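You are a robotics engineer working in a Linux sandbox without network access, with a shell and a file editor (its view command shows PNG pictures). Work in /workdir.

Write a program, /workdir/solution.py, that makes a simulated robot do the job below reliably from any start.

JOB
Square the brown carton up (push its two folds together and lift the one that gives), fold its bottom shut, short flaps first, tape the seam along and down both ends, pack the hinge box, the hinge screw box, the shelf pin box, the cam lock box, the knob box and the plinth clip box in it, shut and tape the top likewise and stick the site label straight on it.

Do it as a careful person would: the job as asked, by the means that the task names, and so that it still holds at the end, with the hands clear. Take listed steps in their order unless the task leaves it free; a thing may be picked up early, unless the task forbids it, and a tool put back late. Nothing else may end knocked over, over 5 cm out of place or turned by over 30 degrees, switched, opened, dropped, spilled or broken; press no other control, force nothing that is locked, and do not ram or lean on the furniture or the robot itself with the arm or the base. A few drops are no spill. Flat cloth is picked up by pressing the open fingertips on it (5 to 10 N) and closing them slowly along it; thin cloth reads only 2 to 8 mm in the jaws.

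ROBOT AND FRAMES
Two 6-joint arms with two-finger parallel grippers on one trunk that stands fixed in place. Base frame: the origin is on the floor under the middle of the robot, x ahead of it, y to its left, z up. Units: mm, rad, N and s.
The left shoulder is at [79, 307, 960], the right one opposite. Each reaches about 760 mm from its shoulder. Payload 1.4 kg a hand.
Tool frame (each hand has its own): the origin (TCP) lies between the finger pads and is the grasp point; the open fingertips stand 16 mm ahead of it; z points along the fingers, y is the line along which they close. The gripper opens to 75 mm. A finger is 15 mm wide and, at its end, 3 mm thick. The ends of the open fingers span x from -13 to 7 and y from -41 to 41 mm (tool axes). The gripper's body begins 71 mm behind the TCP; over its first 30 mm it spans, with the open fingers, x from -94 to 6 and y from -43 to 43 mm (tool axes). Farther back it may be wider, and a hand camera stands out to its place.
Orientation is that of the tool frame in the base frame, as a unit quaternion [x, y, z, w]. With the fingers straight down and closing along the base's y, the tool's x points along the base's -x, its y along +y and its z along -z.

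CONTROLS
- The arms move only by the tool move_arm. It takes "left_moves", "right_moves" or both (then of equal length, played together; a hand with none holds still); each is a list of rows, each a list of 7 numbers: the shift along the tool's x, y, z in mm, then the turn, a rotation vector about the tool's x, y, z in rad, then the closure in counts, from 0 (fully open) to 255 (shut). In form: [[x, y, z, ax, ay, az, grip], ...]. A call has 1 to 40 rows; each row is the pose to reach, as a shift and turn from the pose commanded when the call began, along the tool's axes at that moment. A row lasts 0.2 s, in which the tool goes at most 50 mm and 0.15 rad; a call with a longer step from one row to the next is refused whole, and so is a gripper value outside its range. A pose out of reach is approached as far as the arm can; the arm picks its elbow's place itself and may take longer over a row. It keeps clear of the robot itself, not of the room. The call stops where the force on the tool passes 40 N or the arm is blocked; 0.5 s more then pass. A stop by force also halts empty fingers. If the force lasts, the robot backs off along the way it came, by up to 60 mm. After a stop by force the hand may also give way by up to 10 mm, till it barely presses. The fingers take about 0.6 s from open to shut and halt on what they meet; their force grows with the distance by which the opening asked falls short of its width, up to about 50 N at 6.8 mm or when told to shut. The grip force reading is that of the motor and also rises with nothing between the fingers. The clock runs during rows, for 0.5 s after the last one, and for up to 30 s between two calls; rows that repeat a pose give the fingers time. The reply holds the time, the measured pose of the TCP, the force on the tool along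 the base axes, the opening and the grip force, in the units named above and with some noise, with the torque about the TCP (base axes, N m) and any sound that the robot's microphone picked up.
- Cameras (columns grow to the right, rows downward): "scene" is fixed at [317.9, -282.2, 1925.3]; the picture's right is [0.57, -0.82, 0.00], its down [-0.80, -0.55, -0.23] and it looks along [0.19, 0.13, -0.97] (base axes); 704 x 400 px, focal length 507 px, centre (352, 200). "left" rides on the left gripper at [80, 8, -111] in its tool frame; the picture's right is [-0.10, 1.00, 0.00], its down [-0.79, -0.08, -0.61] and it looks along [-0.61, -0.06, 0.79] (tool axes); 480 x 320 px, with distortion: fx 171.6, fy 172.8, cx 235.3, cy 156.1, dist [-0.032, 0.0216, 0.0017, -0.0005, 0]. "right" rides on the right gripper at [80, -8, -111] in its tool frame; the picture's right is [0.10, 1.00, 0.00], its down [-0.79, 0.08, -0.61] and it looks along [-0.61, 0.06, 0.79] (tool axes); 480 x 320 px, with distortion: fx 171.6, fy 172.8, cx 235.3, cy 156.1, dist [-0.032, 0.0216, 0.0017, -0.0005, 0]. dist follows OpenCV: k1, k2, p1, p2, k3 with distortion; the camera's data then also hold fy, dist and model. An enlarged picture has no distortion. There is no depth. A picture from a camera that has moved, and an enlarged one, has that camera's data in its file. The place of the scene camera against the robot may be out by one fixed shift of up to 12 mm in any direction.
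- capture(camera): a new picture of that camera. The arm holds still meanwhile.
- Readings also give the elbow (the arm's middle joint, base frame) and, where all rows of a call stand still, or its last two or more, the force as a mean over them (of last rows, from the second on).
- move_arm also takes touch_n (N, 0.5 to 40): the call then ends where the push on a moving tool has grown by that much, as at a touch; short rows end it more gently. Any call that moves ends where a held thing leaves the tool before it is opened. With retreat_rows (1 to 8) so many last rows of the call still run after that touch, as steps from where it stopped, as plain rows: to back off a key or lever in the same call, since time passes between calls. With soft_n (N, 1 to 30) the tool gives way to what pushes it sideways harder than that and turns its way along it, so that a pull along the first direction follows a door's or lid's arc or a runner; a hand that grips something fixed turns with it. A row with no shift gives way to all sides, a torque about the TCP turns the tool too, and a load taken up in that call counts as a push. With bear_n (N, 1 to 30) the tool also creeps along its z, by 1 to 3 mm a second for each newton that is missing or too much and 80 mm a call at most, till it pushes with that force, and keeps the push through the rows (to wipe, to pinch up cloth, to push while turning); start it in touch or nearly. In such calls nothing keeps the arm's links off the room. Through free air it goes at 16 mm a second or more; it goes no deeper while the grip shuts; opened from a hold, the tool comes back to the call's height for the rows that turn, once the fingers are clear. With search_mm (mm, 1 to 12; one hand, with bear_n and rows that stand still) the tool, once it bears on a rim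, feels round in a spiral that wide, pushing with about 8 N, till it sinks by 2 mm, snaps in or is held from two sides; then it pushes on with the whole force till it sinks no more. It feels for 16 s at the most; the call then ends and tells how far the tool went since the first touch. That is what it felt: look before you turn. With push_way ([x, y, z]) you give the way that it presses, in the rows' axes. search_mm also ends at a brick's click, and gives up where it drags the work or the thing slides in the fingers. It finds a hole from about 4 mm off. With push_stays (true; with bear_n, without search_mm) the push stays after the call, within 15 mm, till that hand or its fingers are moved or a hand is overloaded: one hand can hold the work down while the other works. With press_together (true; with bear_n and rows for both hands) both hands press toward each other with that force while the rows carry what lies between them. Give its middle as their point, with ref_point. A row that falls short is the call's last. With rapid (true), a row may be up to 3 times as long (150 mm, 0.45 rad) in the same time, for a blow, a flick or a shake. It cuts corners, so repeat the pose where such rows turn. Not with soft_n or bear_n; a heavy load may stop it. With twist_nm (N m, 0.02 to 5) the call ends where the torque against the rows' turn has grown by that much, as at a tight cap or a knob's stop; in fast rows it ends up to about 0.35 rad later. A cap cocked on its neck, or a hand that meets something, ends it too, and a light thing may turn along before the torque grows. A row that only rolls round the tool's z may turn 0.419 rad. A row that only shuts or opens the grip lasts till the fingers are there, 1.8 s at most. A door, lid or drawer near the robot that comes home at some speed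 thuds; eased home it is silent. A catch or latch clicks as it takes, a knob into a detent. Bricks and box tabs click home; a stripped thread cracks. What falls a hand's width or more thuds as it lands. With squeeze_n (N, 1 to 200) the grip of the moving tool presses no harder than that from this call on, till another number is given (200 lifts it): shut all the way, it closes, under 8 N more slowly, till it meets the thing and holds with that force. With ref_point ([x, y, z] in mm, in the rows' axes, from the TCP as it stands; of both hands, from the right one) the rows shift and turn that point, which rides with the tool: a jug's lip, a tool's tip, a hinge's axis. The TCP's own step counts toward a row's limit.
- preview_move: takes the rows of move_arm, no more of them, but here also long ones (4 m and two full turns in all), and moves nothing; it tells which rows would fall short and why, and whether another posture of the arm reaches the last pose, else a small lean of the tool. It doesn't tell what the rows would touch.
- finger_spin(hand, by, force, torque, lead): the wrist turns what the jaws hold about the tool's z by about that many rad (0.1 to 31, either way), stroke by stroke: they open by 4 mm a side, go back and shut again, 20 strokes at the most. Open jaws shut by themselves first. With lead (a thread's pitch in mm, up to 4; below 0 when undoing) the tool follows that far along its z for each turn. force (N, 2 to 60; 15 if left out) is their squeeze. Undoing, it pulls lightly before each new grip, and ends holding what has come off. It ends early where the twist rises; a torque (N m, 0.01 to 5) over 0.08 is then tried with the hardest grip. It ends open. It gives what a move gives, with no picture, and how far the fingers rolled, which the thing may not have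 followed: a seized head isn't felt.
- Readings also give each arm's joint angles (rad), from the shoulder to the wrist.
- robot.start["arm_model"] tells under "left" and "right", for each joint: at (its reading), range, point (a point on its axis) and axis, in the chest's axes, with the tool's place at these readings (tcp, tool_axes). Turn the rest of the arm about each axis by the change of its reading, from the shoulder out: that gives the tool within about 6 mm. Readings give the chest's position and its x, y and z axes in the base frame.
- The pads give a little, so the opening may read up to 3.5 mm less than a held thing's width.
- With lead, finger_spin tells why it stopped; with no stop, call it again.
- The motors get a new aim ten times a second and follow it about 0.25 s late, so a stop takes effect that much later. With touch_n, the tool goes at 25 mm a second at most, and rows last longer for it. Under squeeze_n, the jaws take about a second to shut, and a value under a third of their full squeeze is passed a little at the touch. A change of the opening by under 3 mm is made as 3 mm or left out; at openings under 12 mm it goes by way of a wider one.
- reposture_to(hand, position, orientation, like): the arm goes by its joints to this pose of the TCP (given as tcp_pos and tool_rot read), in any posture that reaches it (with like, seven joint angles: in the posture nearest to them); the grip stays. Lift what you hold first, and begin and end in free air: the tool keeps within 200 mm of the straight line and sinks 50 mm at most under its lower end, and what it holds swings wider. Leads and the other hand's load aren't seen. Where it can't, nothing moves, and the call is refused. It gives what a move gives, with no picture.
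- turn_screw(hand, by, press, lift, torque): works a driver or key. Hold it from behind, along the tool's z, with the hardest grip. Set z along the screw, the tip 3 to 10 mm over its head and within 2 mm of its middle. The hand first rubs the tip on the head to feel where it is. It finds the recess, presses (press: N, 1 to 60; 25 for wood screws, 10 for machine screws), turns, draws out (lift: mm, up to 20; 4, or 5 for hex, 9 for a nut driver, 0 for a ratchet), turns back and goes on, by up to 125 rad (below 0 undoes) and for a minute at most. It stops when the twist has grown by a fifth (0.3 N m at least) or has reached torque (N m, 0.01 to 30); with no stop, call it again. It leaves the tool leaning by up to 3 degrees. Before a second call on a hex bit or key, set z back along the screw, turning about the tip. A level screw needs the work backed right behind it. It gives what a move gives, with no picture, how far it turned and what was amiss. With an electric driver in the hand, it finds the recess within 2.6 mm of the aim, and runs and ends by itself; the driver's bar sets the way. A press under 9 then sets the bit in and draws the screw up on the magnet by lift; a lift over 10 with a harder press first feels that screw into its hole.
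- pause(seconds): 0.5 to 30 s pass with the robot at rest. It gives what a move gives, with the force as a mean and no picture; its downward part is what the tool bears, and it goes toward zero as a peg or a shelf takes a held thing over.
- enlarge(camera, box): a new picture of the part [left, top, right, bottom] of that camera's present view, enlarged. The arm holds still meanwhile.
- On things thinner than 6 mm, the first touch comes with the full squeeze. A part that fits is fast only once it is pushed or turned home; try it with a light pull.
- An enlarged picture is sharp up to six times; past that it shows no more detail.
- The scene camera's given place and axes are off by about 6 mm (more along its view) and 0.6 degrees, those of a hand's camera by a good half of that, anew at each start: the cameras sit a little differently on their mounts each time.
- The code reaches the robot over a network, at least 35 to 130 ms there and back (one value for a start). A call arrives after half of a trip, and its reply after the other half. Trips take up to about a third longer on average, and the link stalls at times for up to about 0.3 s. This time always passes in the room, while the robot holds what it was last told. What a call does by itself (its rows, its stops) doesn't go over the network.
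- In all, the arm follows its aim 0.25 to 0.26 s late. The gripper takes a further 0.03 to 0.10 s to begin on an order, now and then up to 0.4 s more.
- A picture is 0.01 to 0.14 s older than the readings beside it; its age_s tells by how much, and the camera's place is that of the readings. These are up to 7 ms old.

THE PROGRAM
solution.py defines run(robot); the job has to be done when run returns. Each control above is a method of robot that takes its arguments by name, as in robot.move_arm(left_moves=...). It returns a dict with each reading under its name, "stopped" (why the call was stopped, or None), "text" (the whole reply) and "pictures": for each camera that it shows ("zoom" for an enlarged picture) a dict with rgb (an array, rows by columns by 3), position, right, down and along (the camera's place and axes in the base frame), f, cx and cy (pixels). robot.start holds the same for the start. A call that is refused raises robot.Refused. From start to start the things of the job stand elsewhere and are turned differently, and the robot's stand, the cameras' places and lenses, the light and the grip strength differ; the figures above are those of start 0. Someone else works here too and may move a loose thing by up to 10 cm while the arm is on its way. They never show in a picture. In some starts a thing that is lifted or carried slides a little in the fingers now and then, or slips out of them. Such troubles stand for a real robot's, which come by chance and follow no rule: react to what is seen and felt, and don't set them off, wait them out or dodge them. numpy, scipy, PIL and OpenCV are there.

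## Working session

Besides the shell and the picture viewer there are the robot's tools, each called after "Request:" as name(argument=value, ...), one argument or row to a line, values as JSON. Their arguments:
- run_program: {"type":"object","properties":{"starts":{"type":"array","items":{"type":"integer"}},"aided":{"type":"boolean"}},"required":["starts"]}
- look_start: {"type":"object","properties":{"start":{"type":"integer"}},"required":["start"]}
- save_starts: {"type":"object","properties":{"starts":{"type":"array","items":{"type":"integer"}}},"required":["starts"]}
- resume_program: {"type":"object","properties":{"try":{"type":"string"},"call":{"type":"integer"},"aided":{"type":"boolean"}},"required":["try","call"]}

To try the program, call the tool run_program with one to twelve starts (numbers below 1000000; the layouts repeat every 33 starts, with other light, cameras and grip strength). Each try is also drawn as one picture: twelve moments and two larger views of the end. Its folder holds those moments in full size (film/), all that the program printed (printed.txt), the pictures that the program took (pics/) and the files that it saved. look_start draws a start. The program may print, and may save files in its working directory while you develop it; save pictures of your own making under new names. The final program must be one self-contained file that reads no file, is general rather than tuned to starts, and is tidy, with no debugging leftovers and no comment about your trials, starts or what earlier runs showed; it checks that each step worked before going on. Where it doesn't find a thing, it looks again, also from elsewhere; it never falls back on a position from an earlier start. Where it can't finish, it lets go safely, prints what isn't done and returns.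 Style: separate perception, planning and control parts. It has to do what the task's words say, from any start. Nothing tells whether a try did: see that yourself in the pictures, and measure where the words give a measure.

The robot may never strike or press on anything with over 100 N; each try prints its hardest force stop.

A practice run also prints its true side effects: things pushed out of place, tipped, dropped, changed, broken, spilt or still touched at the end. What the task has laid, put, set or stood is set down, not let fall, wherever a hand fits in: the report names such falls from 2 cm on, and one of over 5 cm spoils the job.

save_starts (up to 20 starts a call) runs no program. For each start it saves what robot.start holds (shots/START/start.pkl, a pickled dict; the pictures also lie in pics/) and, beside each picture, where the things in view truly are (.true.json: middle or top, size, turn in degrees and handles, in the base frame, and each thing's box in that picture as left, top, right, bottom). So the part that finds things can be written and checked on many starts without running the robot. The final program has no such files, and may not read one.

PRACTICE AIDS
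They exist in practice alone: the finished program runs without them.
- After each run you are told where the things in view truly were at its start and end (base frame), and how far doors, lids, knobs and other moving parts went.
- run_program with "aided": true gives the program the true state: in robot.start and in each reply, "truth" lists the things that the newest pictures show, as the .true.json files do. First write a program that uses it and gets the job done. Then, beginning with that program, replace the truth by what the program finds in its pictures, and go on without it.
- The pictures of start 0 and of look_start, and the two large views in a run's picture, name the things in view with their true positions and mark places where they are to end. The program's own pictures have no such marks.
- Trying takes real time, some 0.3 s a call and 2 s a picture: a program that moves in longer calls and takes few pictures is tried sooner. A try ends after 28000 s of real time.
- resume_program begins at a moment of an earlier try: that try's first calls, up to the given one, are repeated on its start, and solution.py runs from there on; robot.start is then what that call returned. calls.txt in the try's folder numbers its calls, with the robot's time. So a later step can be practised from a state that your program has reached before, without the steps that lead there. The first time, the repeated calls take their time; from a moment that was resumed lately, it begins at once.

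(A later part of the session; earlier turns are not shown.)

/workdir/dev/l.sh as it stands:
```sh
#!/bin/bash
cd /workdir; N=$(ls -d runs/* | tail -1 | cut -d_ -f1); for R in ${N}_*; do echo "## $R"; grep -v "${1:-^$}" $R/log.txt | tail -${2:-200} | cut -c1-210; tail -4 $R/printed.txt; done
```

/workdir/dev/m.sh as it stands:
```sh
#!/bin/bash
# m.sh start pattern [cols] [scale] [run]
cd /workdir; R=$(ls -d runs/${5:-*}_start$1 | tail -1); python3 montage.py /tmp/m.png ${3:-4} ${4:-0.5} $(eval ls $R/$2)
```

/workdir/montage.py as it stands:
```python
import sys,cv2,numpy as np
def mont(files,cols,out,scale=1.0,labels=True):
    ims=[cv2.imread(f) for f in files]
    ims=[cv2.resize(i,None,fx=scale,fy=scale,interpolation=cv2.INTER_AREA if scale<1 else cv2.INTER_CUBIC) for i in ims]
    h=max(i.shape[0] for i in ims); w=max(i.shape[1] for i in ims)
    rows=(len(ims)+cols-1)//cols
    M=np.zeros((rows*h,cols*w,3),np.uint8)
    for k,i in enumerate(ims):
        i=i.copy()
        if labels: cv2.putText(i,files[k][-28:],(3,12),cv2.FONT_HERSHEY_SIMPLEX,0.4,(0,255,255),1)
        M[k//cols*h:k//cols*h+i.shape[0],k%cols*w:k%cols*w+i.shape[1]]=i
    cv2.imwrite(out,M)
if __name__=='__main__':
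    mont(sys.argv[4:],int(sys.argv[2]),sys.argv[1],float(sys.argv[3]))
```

```bash
/workdir/dev/l.sh; /workdir/dev/m.sh 0 'peek_*.jpg' 3
```

```text
## runs/054_start0
== checkpoint survey call 63 t105
plan Fork(64) 1.00
plan Anchor(55 22) 0.97
[68]  saw carton by srl [0.69, 0.8, 0.8, 0.8] at 545,-352/-0 moved -1,0/0.1 spread 3 flaps 0,0,0,0
[74] pop | l tip 512,-146,744 lag 56,65,9 push 0,-15,-9 g0.0 | r tip 508,-501,788 lag 24,-103,-5 push 0,16,-1 g75.0
    truth: carton 548,-262,742 yaw -92.0 tilt 0, bw 170, lw 10
[76] 40 | l tip 515,-140,742 lag 34,-4,43 push 0,-4,-8 g0.0 | r tip 511,-493,843 lag 12,-53,3 push 0,8,0 g75.0
    truth: bw 170, lw 10
   span 397.85 -1.82
[84] pop | l tip 510,-148,743 lag 65,96,-17 push 0,-20,-9 g0.0 | r tip 510,-497,791 lag 36,-132,-9 push 0,22,-2 g75.0
    truth: carton 533,-260,742 yaw -89.0 tilt 0, bw 168, lw 12
[86] 40 | l tip 513,-139,740 lag 32,-4,41 push 0,-4,-8 g0.0 | r tip 510,-493,842 lag 12,-53,2 push 0,8,0 g75.0
    truth: carton 533,-257,757 yaw -89.0 tilt 7, bw 168, lw 12
   span 398.25 -1.56
[94] pop | l tip 508,-149,744 lag 75,119,-39 push 0,-24,-9 g0.0 | r tip 508,-494,795 lag 42,-152,-14 push 1,26,-4 g75.0
    truth: carton 532,-260,742 yaw -90.0 tilt 0, bw 167, lw 13
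[96] 40 | l tip 510,-140,739 lag 30,-5,40 push 1,-4,-8 g0.0 | r tip 511,-493,843 lag 13,-53,3 push 0,8,-1 g75.0
    truth: bw 168, lw 12
   span 397.21 -2.13
TROUBLE the carton does not open
## runs/054_start7
== checkpoint survey call 63 t106
plan Fork(64) 1.00
plan Anchor(85 22) 0.86
[68]  saw carton by srl [0.71, 0.9, 0.9, 0.9] at 411,-201/-0 moved 0,0/-0.0 spread 2 flaps 0,0,0,0
[74] pop | l tip 416,9,743 lag 4,61,-5 push 1,-16,-10 g0.0 | r tip 403,-353,786 lag 29,-76,-11 push 1,17,-1 g75.3
    truth: carton 410,-111,742 yaw -91.0 tilt 0, bw 170, lw 10
[76] 40 | l tip 417,13,742 lag 8,7,19 push 0,-5,-9 g0.0 | r tip 406,-346,845 lag 11,-45,0 push 1,9,-2 g74.9
    truth: carton 410,-110,760 yaw -91.0 tilt 9, bw 170, lw 10
   span 404.50 -1.13
[84] pop | l tip 416,7,743 lag 5,84,-22 push 0,-21,-10 g0.0 | r tip 404,-350,788 lag 43,-98,-16 push 1,22,-2 g75.3
    truth: carton 408,-111,742 yaw -92.0 tilt 0, bw 170, lw 10
[86] 40 | l tip 417,13,741 lag 8,7,19 push 0,-5,-9 g0.0 | r tip 409,-345,845 lag 14,-43,0 push 0,9,-1 g74.9
    truth: carton 409,-110,757 yaw -92.0 tilt 7, bw 167, lw 13
   span 405.00 0.78
[94] pop | l tip 416,6,744 lag 7,102,-35 push 1,-25,-10 g0.0 | r tip 403,-349,790 lag 52,-112,-23 push 1,26,-3 g75.3
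    truth: carton 406,-111,742 yaw -93.0 tilt 0, bw 169, lw 11
[96] 40 | l tip 417,12,742 lag 8,7,19 push 0,-5,-9 g0.0 | r tip 410,-345,844 lag 15,-44,-1 push 0,9,0 g74.9
    truth: carton 407,-111,756 yaw -93.0 tilt 7, bw 167, lw 13
   span 404.85 0.53
TROUBLE the carton does not open
```

```bash
cd /workdir; ls; ls dev dev/exp; wc -l dev/[a-z]_*.py
```

```text
dev
dev_old
montage.py
pics
runs
shots
solution.py
start0
dev:
a_geometry.py
b_arm.py
build.py
c_space.py
d_vision.py
devtools.py
dry.py
e_things.py
ed.py
exp
f_calibration.py
g_moves.py
h_planner.py
l.sh
layouts.pkl
m.sh
m_rig.py
mklay.py
n_lookout.py
off.py
p1.py
p2.py
p3.py
p_skills.py
s1.py
show.sh
t.py
t2.py
t3.py
t4.py
t5.py
z_job.py

dev/exp:
a.py
b.py
k2.py
  129 dev/a_geometry.py
  138 dev/b_arm.py
  157 dev/c_space.py
  218 dev/d_vision.py
  306 dev/e_things.py
   94 dev/f_calibration.py
  381 dev/g_moves.py
  125 dev/h_planner.py
  148 dev/m_rig.py
  135 dev/n_lookout.py
  164 dev/p_skills.py
   11 dev/z_job.py
 2006 total
```

```bash
cd /workdir/dev; cat a_geometry.py b_arm.py
```

```text
import collections
import contextlib
import copy
import functools
import itertools
import math
import re

import cv2
import numpy as np
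from scipy import ndimage, spatial
from scipy.spatial.transform import Rotation

# ======================================================================================
# Geometry (mm, rad)
# ======================================================================================

EX, EY, EZ = np.eye(3)
SIDES = ("left", "right")
DEG = math.pi / 180
OPEN, SHUT = 75.0, 0.0
TIP, TIP_CORNER, NO_FORCE = np.array([(0, 0, 16), (7, 0, 16), (0, 0, 0)], float)


class Trouble(Exception):
    """A step that could not be done or did not work."""


def vec(*values):
    return np.array(values, float)


def unit(v):
    v = np.asarray(v, float)
    return v / np.linalg.norm(v)


def turn(axis, angle):
    """Rotation matrix for an angle about an axis."""
    return spun(unit(axis) * angle)


def spun(vector):
    """Rotation matrix for a rotation vector."""
    return cv2.Rodrigues(np.asarray(vector, float))[0]


def rotvec(matrix):
    return Rotation.from_matrix(matrix).as_rotvec()


def wrap(angle, period=2 * math.pi):
    return (angle + period / 2) % period - period / 2


def other(side):
    return "left" if side == "right" else "right"


class Pose:
    """A rigid frame: origin p and axes R (columns)."""

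    def __init__(self, p=(0, 0, 0), R=np.eye(3)):
        self.p = np.array(p, float)
        self.R = np.array(R, float)

    @staticmethod
    def flat(x, y, z, yaw):
        return Pose((x, y, z), turn(EZ, yaw))

    @staticmethod
    def aimed(p, z, x):
        """Frame at p with the given z axis and its x axis as near to x as may be."""
        z = unit(z)
        x = unit(np.asarray(x, float) - z * np.dot(x, z))
        return Pose(p, np.column_stack([x, np.cross(z, x), z]))

    def __matmul__(self, thing):
        if isinstance(thing, Pose):
            return Pose(self.p + self.R @ thing.p, self.R @ thing.R)
        return np.asarray(thing, float) @ self.R.T + self.p

    def inv(self):
        return Pose(-self.R.T @ self.p, self.R.T)

    def moved(self, shift):
        """Shifted along the axes of the parent frame."""
        return Pose(self.p + np.asarray(shift, float), self.R)

    def stepped(self, shift):
        """Shifted along its own axes."""
        return Pose(self @ shift, self.R)

    def swung(self, point, axis, angle):
        """Turned about a line of the parent frame."""
        R = turn(axis, angle)
        return Pose(point + R @ (self.p - point), R @ self.R)

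    def toward(self, goal, share):
        step = spun(rotvec(self.R.T @ goal.R) * share)
        return Pose(self.p + (goal.p - self.p) * share, self.R @ step)

    def gap(self, goal):
        """Distance and angle to another frame."""
        return np.linalg.norm(goal.p - self.p), np.linalg.norm(rotvec(self.R.T @ goal.R))

    @property
    def yaw(self):
        return math.atan2(self.R[1, 0], self.R[0, 0])


def facing(point, heading, pitch, roll=0.0, lean=0.0, part=(0, 0, 0)):
    """The pose that brings a part of a hand to a point; the angles are in degrees.

    At pitch 90 the fingers point down, at roll 0 the camera is underneath, and the lean is a last
    turn about the x axis.
    """
    level = Pose.aimed(point, EX, -EZ).R @ turn(EZ, roll * DEG)
    axes = turn(EX, lean * DEG) @ turn(EZ, heading * DEG) @ turn(EY, pitch * DEG) @ level
    return Pose(point, axes).stepped(np.negative(part))


def ring(radius, count=12):
    angles = np.arange(count) * 2 * math.pi / count
    return radius * np.column_stack([np.cos(angles), np.sin(angles), np.zeros(count)])


def cuboid(low, high):
    return np.array(list(itertools.product(*zip(low, high))), float)


# A waypoint of a hand: its pose, its opening, and the force that a part of it exerts there.
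Step = collections.namedtuple("Step", "pose opening force part", defaults=(None, NO_FORCE, TIP))

# What a hand carries, in its tool frame: balls that cover it, its weight and its centre of mass.
Load = collections.namedtuple("Load", "balls weight balance", defaults=(np.zeros((0, 4)), 0.0, TIP))


class Arm:
    """An arm's kinematics, with the errors by which the real arm differs from its readings.

    The joints are swing, shoulder, elbow, pitch, yaw and roll. The errors are a small turn and
    shift of each joint's frame and of the camera's seat; the joints also sag and have some play.
    """

    SHOULDER_OUT, UPPER_ARM, FOREARM, FOREARM_RISE, WRIST_LINK = 20.0, 264.0, 245.0, 60.0, 74.0
    LINKS = np.array([(0, 0, 0), (SHOULDER_OUT, 0, 0), (0, 0, UPPER_ARM), (FOREARM, 0, FOREARM_RISE),
                      (WRIST_LINK, 0, 0), (0, 0, 0)])
    AXES = np.array([EZ, EY, EY, EY, EZ, EX])
    WRIST_TO_TCP = vec(44.0, 0.0, 166.3)
    TOOL = Pose.aimed((0, 0, 0), EX, -EZ).stepped(WRIST_TO_TCP)
    LOW = vec(-2.58, -1.535, 0.035, -1.535, -1.535, -2.059)
    HIGH = vec(2.58, 2.059, 3.054, 1.535, 1.535, 2.059)
    USUAL = vec(0.0, 0.2, 1.9, 0.4, 0.0, 0.0)
    STIFFNESS = vec(80, 80, 80, 10, 10, 10) * 1000.0
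    SAG, PLAY = vec(0, 0.3, 0, 1.1, 0, 0) * DEG / 300, vec(0, 0.1, 0.25, 0.2, 0.25, 0.15) * DEG
    ERROR_SPREAD = np.ravel(np.array([(0.3, 0.7, 0.5, 7, 3, 2), (0.1, 0.4, 0.1, 0.5, 0.5, 3), (0.1, 0.3, 0.1, 0.5, 0.5, 1),
                                      (0.1, 2.0, 0.1, 1.5, 0.5, 0.5), (0.2, 0.6, 2.0, 1.5, 0.5, 0.5),
                                      (2.5, 0.3, 0.8, 3, 0.5, 0.5), (0.25, 0.25, 0.25, 3, 2.5, 2.5)]) * np.repeat((DEG, 1), 3))

    def __init__(self, side):
        self.side = side
        self.base = vec(60, 300 if side == "left" else -300, 960)
        self.errors = np.zeros(len(self.ERROR_SPREAD))
        self.offsets = np.zeros(6)

    def set_errors(self, errors):
        self.errors = errors
        self.offsets = self.joints(self.real_chain(self.USUAL)[1]) - self.USUAL

    def joints(self, tool):
        """The joint angles of the ideal arm for a tool pose; None if it is too far."""
        wrist = tool @ -self.WRIST_TO_TCP - self.base
        swing = math.atan2(wrist[1], wrist[0])
        c, s = math.cos(swing), math.sin(swing)
        local = np.array([[c, s, 0], [-s, c, 0], [0, 0, 1]]) @ tool.R
        yaw = math.asin(max(-1.0, min(1.0, local[1, 2])))
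        pitch = math.atan2(-local[2, 2], local[0, 2])
        up = vec(math.sin(pitch), 0, math.cos(pitch))
        roll = math.atan2(up @ local[:, 1], -up @ local[:, 0])
        out = math.hypot(wrist[0], wrist[1]) - self.SHOULDER_OUT - self.WRIST_LINK * math.cos(pitch)
        high = wrist[2] + self.WRIST_LINK * math.sin(pitch)
        fore, reach = math.hypot(self.FOREARM, self.FOREARM_RISE), math.hypot(out, high)
        cos_bend = (reach ** 2 - self.UPPER_ARM ** 2 - fore ** 2) / (2 * self.UPPER_ARM * fore)
        if abs(cos_bend) >= 1:
            return None
        bend = math.acos(cos_bend)
        shoulder = math.atan2(out, high) - math.atan2(fore * math.sin(bend), self.UPPER_ARM + fore * cos_bend)
        elbow = bend + math.atan2(self.FOREARM_RISE, self.FOREARM)
        return vec(swing, shoulder, elbow, pitch - shoulder - elbow + math.pi / 2, yaw, roll)

    def room(self, tool):
        """How far (rad) the tightest joint is from its end; below zero if the pose can't be had."""
        q = self.joints(tool)
        if q is None:
            return -1.0
        read = q - self.offsets
        stretch = min(q[2], read[2]) - math.atan2(self.FOREARM_RISE, self.FOREARM) - 0.25
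        return min((read - self.LOW).min(), (self.HIGH - read).min(), stretch, math.pi / 2 - 0.03 - abs(q[4]))

    def chain(self, q, errors=None):
        """The frames of the six joints, and the tool's pose."""
        frame, frames = Pose(self.base), []
        for k, angle in enumerate(q - vec(0, 0, math.pi / 2, 0, 0, 0)):
            link = Pose(self.LINKS[k], spun(self.AXES[k] * angle))
            frame = frame @ (link if errors is None else displaced(link, errors[6 * k:6 * k + 6]))
            frames.append(frame)
        return frames, frame @ self.TOOL

    def lines(self, frames):
        """A point and the direction of each joint's axis."""
        return np.array([f.p for f in frames]), np.array([f.R @ axis for f, axis in zip(frames, self.AXES)])

    def real_chain(self, q):
        frames, tool = self.chain(q)
        points, axes = self.lines(frames)
        levers = -np.cross(axes, tool @ (-40, 0, -110) - points)[:, 2]
        return self.chain(q + self.SAG * levers + self.PLAY * np.tanh(levers / 10), self.errors)

    def real(self, read):
        """Where the tool is when it is read at this pose."""
        q = self.joints(read)
        return read if q is None else self.real_chain(q)[1]

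    def reading(self, tool):
        """The pose to command so that the tool really gets to this one."""
        read = self.chain(self.joints(tool) - self.offsets)[1]
        for _ in range(2):
            read = tool @ self.real(read).inv() @ read
        return read

    def camera(self, read, told):
        """The real pose of the hand's camera, and the twist of it that each error makes."""
        frames, tool = self.real_chain(self.joints(read))
        camera = tool @ displaced(read.inv() @ told, self.errors[36:])
        pairs = zip(frames + [camera], [Pose()] + frames[:-1] + [tool])
        return camera, np.vstack([frame_twists(Pose(frame.p, parent.R)) for frame, parent in pairs])

    def levers(self, tool, part):
        """The torque on each joint for a unit force of a part of the hand along each axis."""
        points, axes = self.lines(self.chain(self.joints(tool))[0])
        return np.cross(axes, tool @ part - points)

    def aim(self, step, load):
        """The pose to aim at so that the soft arm, with its load, stands at the step and exerts its force."""
        q = self.joints(step.pose)
        if q is None or not (load.weight or np.any(step.force)):
            return step.pose
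        torques = self.levers(step.pose, step.part) @ step.force + self.levers(step.pose, load.balance)[:, 2] * load.weight
        return self.chain(q + torques / self.STIFFNESS)[1]

    def push(self, tool, aim, part, load):
        """The force that a part of the hand exerts when the arm is held off its aim like this."""
        torques = (self.joints(aim) - self.joints(tool)) * self.STIFFNESS - self.levers(tool, load.balance)[:, 2] * load.weight
        trust = vec(1, 1, 1, 4, 4, 4)
        return np.linalg.lstsq(self.levers(tool, part) * trust[:, None], torques * trust, rcond=None)[0]


def frame_twists(frame):
    """Unit turns about a frame's axes and unit shifts along them, as twists about the origin."""
    axes = frame.R.T
    return np.block([[axes, np.cross(frame.p, axes)], [np.zeros((3, 3)), axes]])


def displaced(frame, error):
    """A frame turned about its origin and shifted by six small values along its parent's axes."""
    return Pose(frame.p + error[3:], spun(error[:3]) @ frame.R)
```

```bash
cd /workdir/dev; cat c_space.py d_vision.py
```

```text
# ======================================================================================
# Planning: room for the arms, and ways through it
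# ======================================================================================

class Block:
    """An obstacle in the shape of a box."""

    def __init__(self, frame, low, high):
        self.pose, self.half = frame.stepped(np.add(low, high) / 2), np.subtract(high, low) / 2


FINGER_BALLS = np.array([(4, 13, 3), (-4, 13, 3), (3, -3, 4), (-22, -3, 4), (0, -22, 7), (-38, -22, 7),
                         (-4, -46, 12), (-35, -48, 14), (-60, -48, 13), (-84, -52, 11)], float)
HAND_BALLS = np.array([(-44, 0, -90, 32), (-44, 0, -125, 32), (-12, 24, -74, 19), (-12, -24, -74, 19),
                       (-77, 24, -74, 19), (-77, -24, -74, 19), (-80, 0, -88, 16),
                       (10, 0, -112, 12), (45, 0, -112, 12), (80, 0, -112, 21)], float)


def hand_balls(gap):
    """Balls (x, y, z, radius) that cover a hand, in its tool frame; the fingertips come first."""
    x, z, radius = np.repeat(FINGER_BALLS, 2, axis=0).T
    y = (gap / 2 + radius) * np.tile([1, -1], len(FINGER_BALLS))
    return np.vstack([np.column_stack([x, y, z, radius]), HAND_BALLS])


def placed(pose, balls):
    return np.column_stack([pose @ balls[:, :3], balls[:, 3]])


LINK_BALLS = ((1, np.array([(0, 0, 180, 44), (0, 0, 264, 50)])),
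              (2, np.array([(37, 0, 60, 38), (86, 0, 60, 38), (135, 0, 60, 38), (191, 0, 60, 38), (245, 0, 60, 45)])),
              (3, np.array([(74, 0, 0, 40), (74, 0, 65, 42)])))


def arm_balls(arm, q, hand):
    """Balls that cover an arm and what its hand is made of or holds, in the base frame."""
    frames, tool = arm.chain(q)
    return np.vstack([placed(tool, hand)] + [placed(frames[joint], balls) for joint, balls in LINK_BALLS])


def arm_parts(arm, q, tool, gap):
    """Groups of balls whose hulls hide what lies behind an arm; the fingers and the palm come first."""
    frames, hand = arm.chain(q)[0], placed(tool, hand_balls(gap))
    upper, fore, wrist = (placed(frames[joint], balls) for joint, balls in LINK_BALLS)
    return [hand[0:20:2], hand[1:20:2], hand[12:27], hand[27:], np.vstack([hand[20:22], wrist[:1]]),
            np.vstack([wrist, fore[-1:]]), np.vstack([fore, upper[-1:]]), np.vstack([upper, (*arm.base, 55)])]


def balls_at(points, radius):
    return np.column_stack([points, np.full(len(points), radius)])


class Obstacles:
    """Blocks and balls to keep clear of."""

    def __init__(self, blocks, balls=None):
        self.axes = np.array([block.pose.R for block in blocks])
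        self.shifts = np.array([[block.pose.p @ block.pose.R] for block in blocks])
        self.halves, self.balls = np.array([[block.half] for block in blocks]), balls

    def gaps(self, balls):
        """The distance of each ball from the nearest obstacle."""
        beyond = np.abs(balls[:, :3] @ self.axes - self.shifts) - self.halves
        gaps = (np.linalg.norm(np.maximum(beyond, 0), axis=-1) + np.minimum(beyond.max(-1), 0)).min(0)
        if self.balls is not None:
            gaps = np.minimum(gaps, (spatial.distance.cdist(balls[:, :3], self.balls[:, :3]) - self.balls[:, 3]).min(1))
        return gaps - balls[:, 3]


def plan_way(arm, start, goal, hand, obstacles, margin):
    """Tool poses along a free way by the joints; near its ends it may be as tight as they are."""
    ends = [arm.joints(start), arm.joints(goal)]
    if ends[0] is None or ends[1] is None:
        return None
    end_balls = [arm_balls(arm, q, hand) for q in ends]
    end_gaps = [obstacles.gaps(balls) for balls in end_balls]

    def steps(a, b):
        return np.linspace(a, b, 2 + int(np.abs((b - a) * vec(1, 1, 0.9, 0.6, 0.5, 0.4)).max() / 0.04))[1:]

    def free(q):
        balls = arm_balls(arm, q, hand)
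        wanted = min([margin] + [gaps.min() - 2 + 0.1 * np.abs(balls - near).max() for gaps, near in zip(end_gaps, end_balls)])
        return obstacles.gaps(balls).min() >= wanted

    def open_between(a, b):
        line = steps(a, b)
        return all(free(line[k]) for k in sorted(range(len(line)), key=lambda k: k % 4))

    def candidates():
        for rise in (60, 130, 220):
            for pose in (start, goal):
                yield pose.moved(EZ * rise)
                yield pose.stepped((0, 0, -0.6 * rise)).moved(EZ * 0.5 * rise)
        chance = np.random.default_rng(0)
        for _ in range(500):
            pose = start.toward(goal, np.clip(chance.uniform(-0.3, 1.3), 0, 1))
            spread = chance.uniform(0.2, 1)
            shift = (chance.normal(0, 110, 3) + EZ * chance.uniform(0, 300)) * spread
            yield Pose(pose.p + shift, spun(chance.normal(0, 0.5 * spread, 3)) @ pose.R)

    def search():
        if open_between(*ends):
            return ends
        trees = [[[ends[0]]], [[ends[1]]]]
        for pose in candidates():
            if arm.room(pose) < 0.03 or not free(arm.joints(pose)):
                continue
            q, joined = arm.joints(pose), []
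            for tree in trees:
                nearest = sorted(tree[1:], key=lambda branch: np.abs(branch[-1] - q).max())[:3]
                branch = next((b for b in tree[:1] + nearest if open_between(b[-1], q)), None)
                if branch is not None:
                    tree.append(branch + [q])
                    joined.append(branch)
            if len(joined) == 2:
                return joined[0] + [q] + joined[1][::-1]
        return None

    corners = search()
    if corners is None:
        return None
    return [arm.chain(q)[1] for a, b in zip(corners, corners[1:]) for q in steps(a, b)]


def wanted_gaps(balls):
    return np.clip(0.6 * balls[:, 3], 6, 25)


def ease(arm, steps, obstacles, load=Load()):
    """How comfortable these steps are: 1 with good room at the joints and round the arm, 0 with none."""
    score = 1.0
    for step in steps:
        score = min(score, arm.room(step.pose) / (12 * DEG))
        if score < 0:
            return score - 1
    for step in steps:
        balls = arm_balls(arm, arm.joints(step.pose), np.vstack([hand_balls(step.opening), load.balls]))
        room = (obstacles.gaps(balls) / wanted_gaps(balls)).min()
        score = min(score, room, arm.room(arm.aim(step, load)) / (6 * DEG))
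        if score < -1:
            return -1.0
    return score


def choose(options, ease_of, cost):
    """The option that is easiest, less its cost; and its ease."""
    best, best_value, best_ease = None, -math.inf, -math.inf
    for option in sorted(options, key=cost):
        if 1 - cost(option) <= best_value:
            break
        found = ease_of(option)
        if found - cost(option) > best_value:
            best, best_value, best_ease = option, found - cost(option), found
    return best, best_ease


# ======================================================================================
# Perception: pictures, colours and the fitting of shapes to them
# ======================================================================================

class View:
    """A picture with its camera; white is the colour that the table has in it."""

    def __init__(self, picture, camera="scene", read=None):
        self.camera, self.read = camera, read
        self.rgb = np.ascontiguousarray(picture["rgb"], np.uint8)
        axes = np.column_stack([picture["right"], picture["down"], picture["along"]])
        self.pose = self.told = Pose(picture["position"], Rotation.from_matrix(axes).as_matrix())
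        self.f = vec(picture["f"], picture.get("fy", picture["f"]))
        self.centre = vec(picture["cx"], picture["cy"]) - 0.5
        self.size = vec(self.rgb.shape[1], self.rgb.shape[0])
        self.white = vec(150, 150, 150)
        self.hidden = np.zeros(self.rgb.shape[:2], np.float32)

    def project(self, points):
        local = self.pose.inv() @ points
        return self.centre + self.f * local[..., :2] / np.maximum(local[..., 2:], 10.0)

    def mm_per_pixel(self, points):
        return np.maximum((points - self.pose.p) @ self.pose.R[:, 2], 10.0) / self.f[0]

    def rays(self, pixels):
        flat = (np.asarray(pixels, float) - self.centre) / self.f
        return np.concatenate([flat, np.ones(flat.shape[:-1] + (1,))], -1) @ self.pose.R.T

    def at_height(self, pixels, z):
        rays = self.rays(pixels)
        return self.pose.p + rays * (z - self.pose.p[2]) / rays[..., 2:]

    def box_round(self, points):
        """The part of the picture, in its own proportions, that holds these points."""
        pixels = self.project(np.asarray(points, float))
        low, high = np.clip(pixels.min(0), 0, self.size), np.clip(pixels.max(0), 0, self.size)
        half = self.size / 2 * float(np.clip(((high - low) / self.size).max(), 1 / 6, 1))
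        middle = np.clip((low + high) / 2, half, self.size - half)
        return np.concatenate([middle - half, middle + half]).round()

    def hide(self, parts):
        """Mark as not seen what the hull of each group of balls covers."""
        for balls in parts:
            ahead = balls[(self.pose.inv() @ balls[:, :3])[:, 2] > balls[:, 3]]
            rims = [Pose.aimed(ball[:3], ball[:3] - self.pose.p, self.pose.R[:, 0]) @ ring(ball[3] + 2)
                    for ball in ahead]
            if rims:
                fill_hull(self.hidden, self.project(np.vstack(rims)))

    def tone(self):
        """Redness, blueness and lightness against the table."""
        logs = np.log((cv2.GaussianBlur(self.rgb.astype(np.float32), (0, 0), 0.7) + 8) / (self.white + 8))
        return logs[..., 0] - logs[..., 1], logs[..., 2] - logs[..., 1], logs[..., 1]

    def likeness(self, *colours):
        """From 0 to 1: how much each pixel looks like one of these colours."""
        red, blue, light = self.tone
        found = []
        for colour in colours:
            grey = ramp(np.hypot(red, blue), 0.2, 0.1)
            if colour == "black":
                found.append(grey * ramp(light, -0.5, -0.9))
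            elif colour == "white":
                found.append(grey * ramp(light, 0.0, 0.25))
            else:
                against = (red + 1j * blue) / complex(*COLOURS[colour])
                found.append(ramp(against.real, 0.25, 0.75) * ramp(against.real, 1.9, 1.5)
                             * ramp(np.abs(np.angle(against)), 0.4, 0.2))
        return np.max(found, 0).astype(np.float32)


COLOURS = {"brown": (0.19, -0.26), "blue": (-0.2, 0.34), "red": (0.69, -0.06), "yellow": (0.165, -0.83),
           "green": (-0.245, -0.235), "orange": (0.54, -0.44), "amber": (0.385, -0.67), "scarlet": (0.94, -0.08)}


def ramp(values, none, full):
    return np.clip((values - none) / (full - none), 0, 1)


def fill_hull(image, pixels, value=1.0):
    corners = np.clip(np.round(pixels * 8), -1e5, 1e5).astype(np.int32)
    cv2.fillConvexPoly(image, cv2.convexHull(corners), value, shift=3)


def sample(image, pixels, outside=0.0):
    """The image's values at a table of pixel places."""
    pixels = np.asarray(pixels, np.float32)
    return cv2.remap(image, pixels[..., 0], pixels[..., 1], cv2.INTER_LINEAR, borderValue=outside)


def plane_grid(frame, half, step):
    """Points of a frame's xy plane: rows follow y and columns x."""
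    x, y = np.meshgrid(*(np.arange(-round(h / step), round(h / step) + 1) * step for h in half))
    return frame @ np.stack([x, y, np.zeros_like(x)], -1)


def layers(solids):
    """Convex solids cut into a few level layers: the height of each, and the outlines in it."""
    clouds = [np.vstack([(solid[:, None] * share + solid * (1 - share)).reshape(-1, 3) for share in (0, 0.2, 0.4)])
              for solid in solids]
    low, high = np.vstack(solids)[:, 2].min() - 0.1, np.vstack(solids)[:, 2].max() + 0.1
    bounds = np.linspace(low, high, 1 + int(np.clip((high - low) / 12, 1, 6)))
    for bottom, top in zip(bounds, bounds[1:]):
        parts = [cloud[(cloud[:, 2] >= bottom) & (cloud[:, 2] <= top), :2] for cloud in clouds]
        yield (bottom + top) / 2, [cv2.convexHull(part.astype(np.float32))[:, 0] for part in parts if len(part)]


def search_shape(sights, solids, centre, half, yaws, step):
    """Scored level frames, best first, at which the solids cover much evidence and have little round them."""
    span = int(np.linalg.norm(np.vstack(solids)[:, :2], axis=1).max() / step) + 5
    scores = []
    for height, outlines in layers(solids):
        points = plane_grid(Pose(centre + EZ * height), np.add(half, span * step), step)
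        votes = voters = 0
        for view, evidence in sights:
            pixels = view.project(points)
            seen = 1 - sample(view.hidden, pixels, 1.0)
            votes, voters = votes + seen * (sample(evidence, pixels) - 0.4), voters + seen
        votes = votes / np.maximum(voters, max(1.0, len(sights) / 3))
        scores.append([])
        for yaw in yaws:
            inside = np.zeros((2 * span + 1,) * 2, np.float32)
            for outline in outlines:
                fill_hull(inside, outline @ turn(EZ, yaw)[:2, :2].T / step + span)
            around = cv2.dilate(inside, np.ones((7, 7), np.uint8)) - inside
            kernel = inside / max(inside.sum(), 1) - 0.5 * around / max(around.sum(), 1)
            scores[-1].append(cv2.filter2D(votes, -1, kernel, borderType=cv2.BORDER_CONSTANT)[span:-span, span:-span])
    found = []
    for yaw, table in zip(yaws, np.mean(scores, 0)):
        _, score, _, place = cv2.minMaxLoc(table)
        shift = (place - (vec(*table.shape[::-1]) - 1) / 2) * step
        found.append((score, Pose.flat(*(centre[:2] + shift), centre[2], yaw)))
    return sorted(found, key=lambda entry: -entry[0])


class Marks:
    """Points along the outline of convex solids, and where the evidence ends near each of them."""

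    def __init__(self, view, evidence, solids, reach, spacing):
        self.view = view
        corners = np.vstack(solids)
        pixels, cover = view.project(corners), np.zeros_like(view.hidden)
        ends, shares, first = [(0, 1)], [0.5], 0
        for solid in solids:
            own = pixels[first:first + len(solid)]
            fill_hull(cover, own)
            hull = cv2.convexHull(own.astype(np.float32), returnPoints=False)[:, 0] + first
            for a, b in zip(hull, np.roll(hull, -1)):
                length = np.linalg.norm(pixels[b] - pixels[a]) * view.mm_per_pixel(corners[a])
                count = min(round(length / spacing), 60)
                ends += [(a, b)] * count
                shares += [(k + 0.5) / count for k in range(count)]
            first += len(solid)
        self.ends, self.shares = np.array(ends), np.array(shares)[:, None]
        points = self.points(corners)
        along = pixels[self.ends[:, 1]] - pixels[self.ends[:, 0]]
        normals = along[:, ::-1] * (1, -1) / (np.linalg.norm(along, axis=1, keepdims=True) + 1e-9)
        marks, scale = view.project(points), view.mm_per_pixel(points)[:, None]
        offsets = np.arange(-reach - 4, reach + 4.1, 0.5)
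        lines = marks[:, None] + (normals / scale)[:, None] * offsets[:, None]
        covered = sample(view.hidden, lines, 1.0) > 0.1
        keep = (sample(cover, (marks + 2.5 * normals)[None])[0] < 0.5) & (scale[:, 0] * view.f[0] > 40)
        keep &= ~covered[:, np.abs(offsets) <= 3].any(1) & (np.arange(len(keep)) > 0)
        falls = -ndimage.gaussian_filter1d(sample(evidence, lines), 2.5, axis=1, order=1) * 6.3
        falls[ndimage.maximum_filter1d(covered, 9, axis=1)] = 0
        peaks = falls * (falls == ndimage.maximum_filter1d(falls, 5, axis=1))
        best = np.argmax(peaks * (1 - 0.5 * np.abs(offsets) / (reach + 2)), axis=1)[keep]
        crest = np.maximum(falls[keep] - 0.7 * falls[keep, best, None], 1e-9) * (np.abs(offsets - offsets[best, None]) < 3)
        self.ends, self.shares, self.normals = self.ends[keep], self.shares[keep], (normals * scale)[keep]
        self.found = np.sum(lines[keep] * crest[..., None], 1) / crest.sum(1, keepdims=True)
        self.strong = falls[keep, best] > 0.25

    def points(self, corners):
        return corners[self.ends[:, 0]] * (1 - self.shares) + corners[self.ends[:, 1]] * self.shares

    def misses(self, corners):
        """How many millimetres the outline of these corners lies outside each clear edge."""
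        return np.sum((self.view.project(self.points(corners)) - self.found) * self.normals, 1)[self.strong]


Fit = collections.namedtuple("Fit", "values agreement spread")


def fit_shape(sights, solids_of, values, leeway, reaches=(10, 5, 3), spacing=8.0):
    """Adjust a shape's values till its outline lies on the evidence in each (view, evidence) pair.

    The fit tells the share of the visible outline that agrees, and how well each value is known.
    """
    start = values = np.array(values, float)
    leeway = np.array(leeway, float)
    for reach in reaches:
        solids = solids_of(values)
        marks = [Marks(view, evidence, solids, reach, spacing) for view, evidence in sights]

        def misses(trial):
            corners = np.vstack(solids_of(trial))
            return np.concatenate([mark.misses(corners) for mark in marks])

        missed = misses(values)
        slopes = np.column_stack([misses(values + nudge) - missed for nudge in np.diag(leeway) / 100]) * 100
        step, knowledge = robust_step(slopes, missed, (values - start) / leeway, max(1.0, reach / 4))
        values = values + step * leeway
    agreeing = np.sum(np.abs(misses(values)) < 2.5) / max(sum(len(mark.strong) for mark in marks), 12)
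    return Fit(values, agreeing, np.sqrt(np.diag(np.linalg.inv(knowledge))) * leeway)


def robust_step(slopes, misses, strays, tolerance):
    """The step that removes the misses, outliers aside, and keeps the values near their prior."""
    step = np.zeros(len(strays))
    for widening in (4, 2, 1, 1):
        weights = 0.25 / (1 + ((misses + slopes @ step) / (tolerance * widening)) ** 2)
        knowledge = slopes.T @ (slopes * weights[:, None]) + np.eye(len(step))
        step = -np.linalg.solve(knowledge, slopes.T @ (weights * misses) + strays)
    return step, knowledge
```

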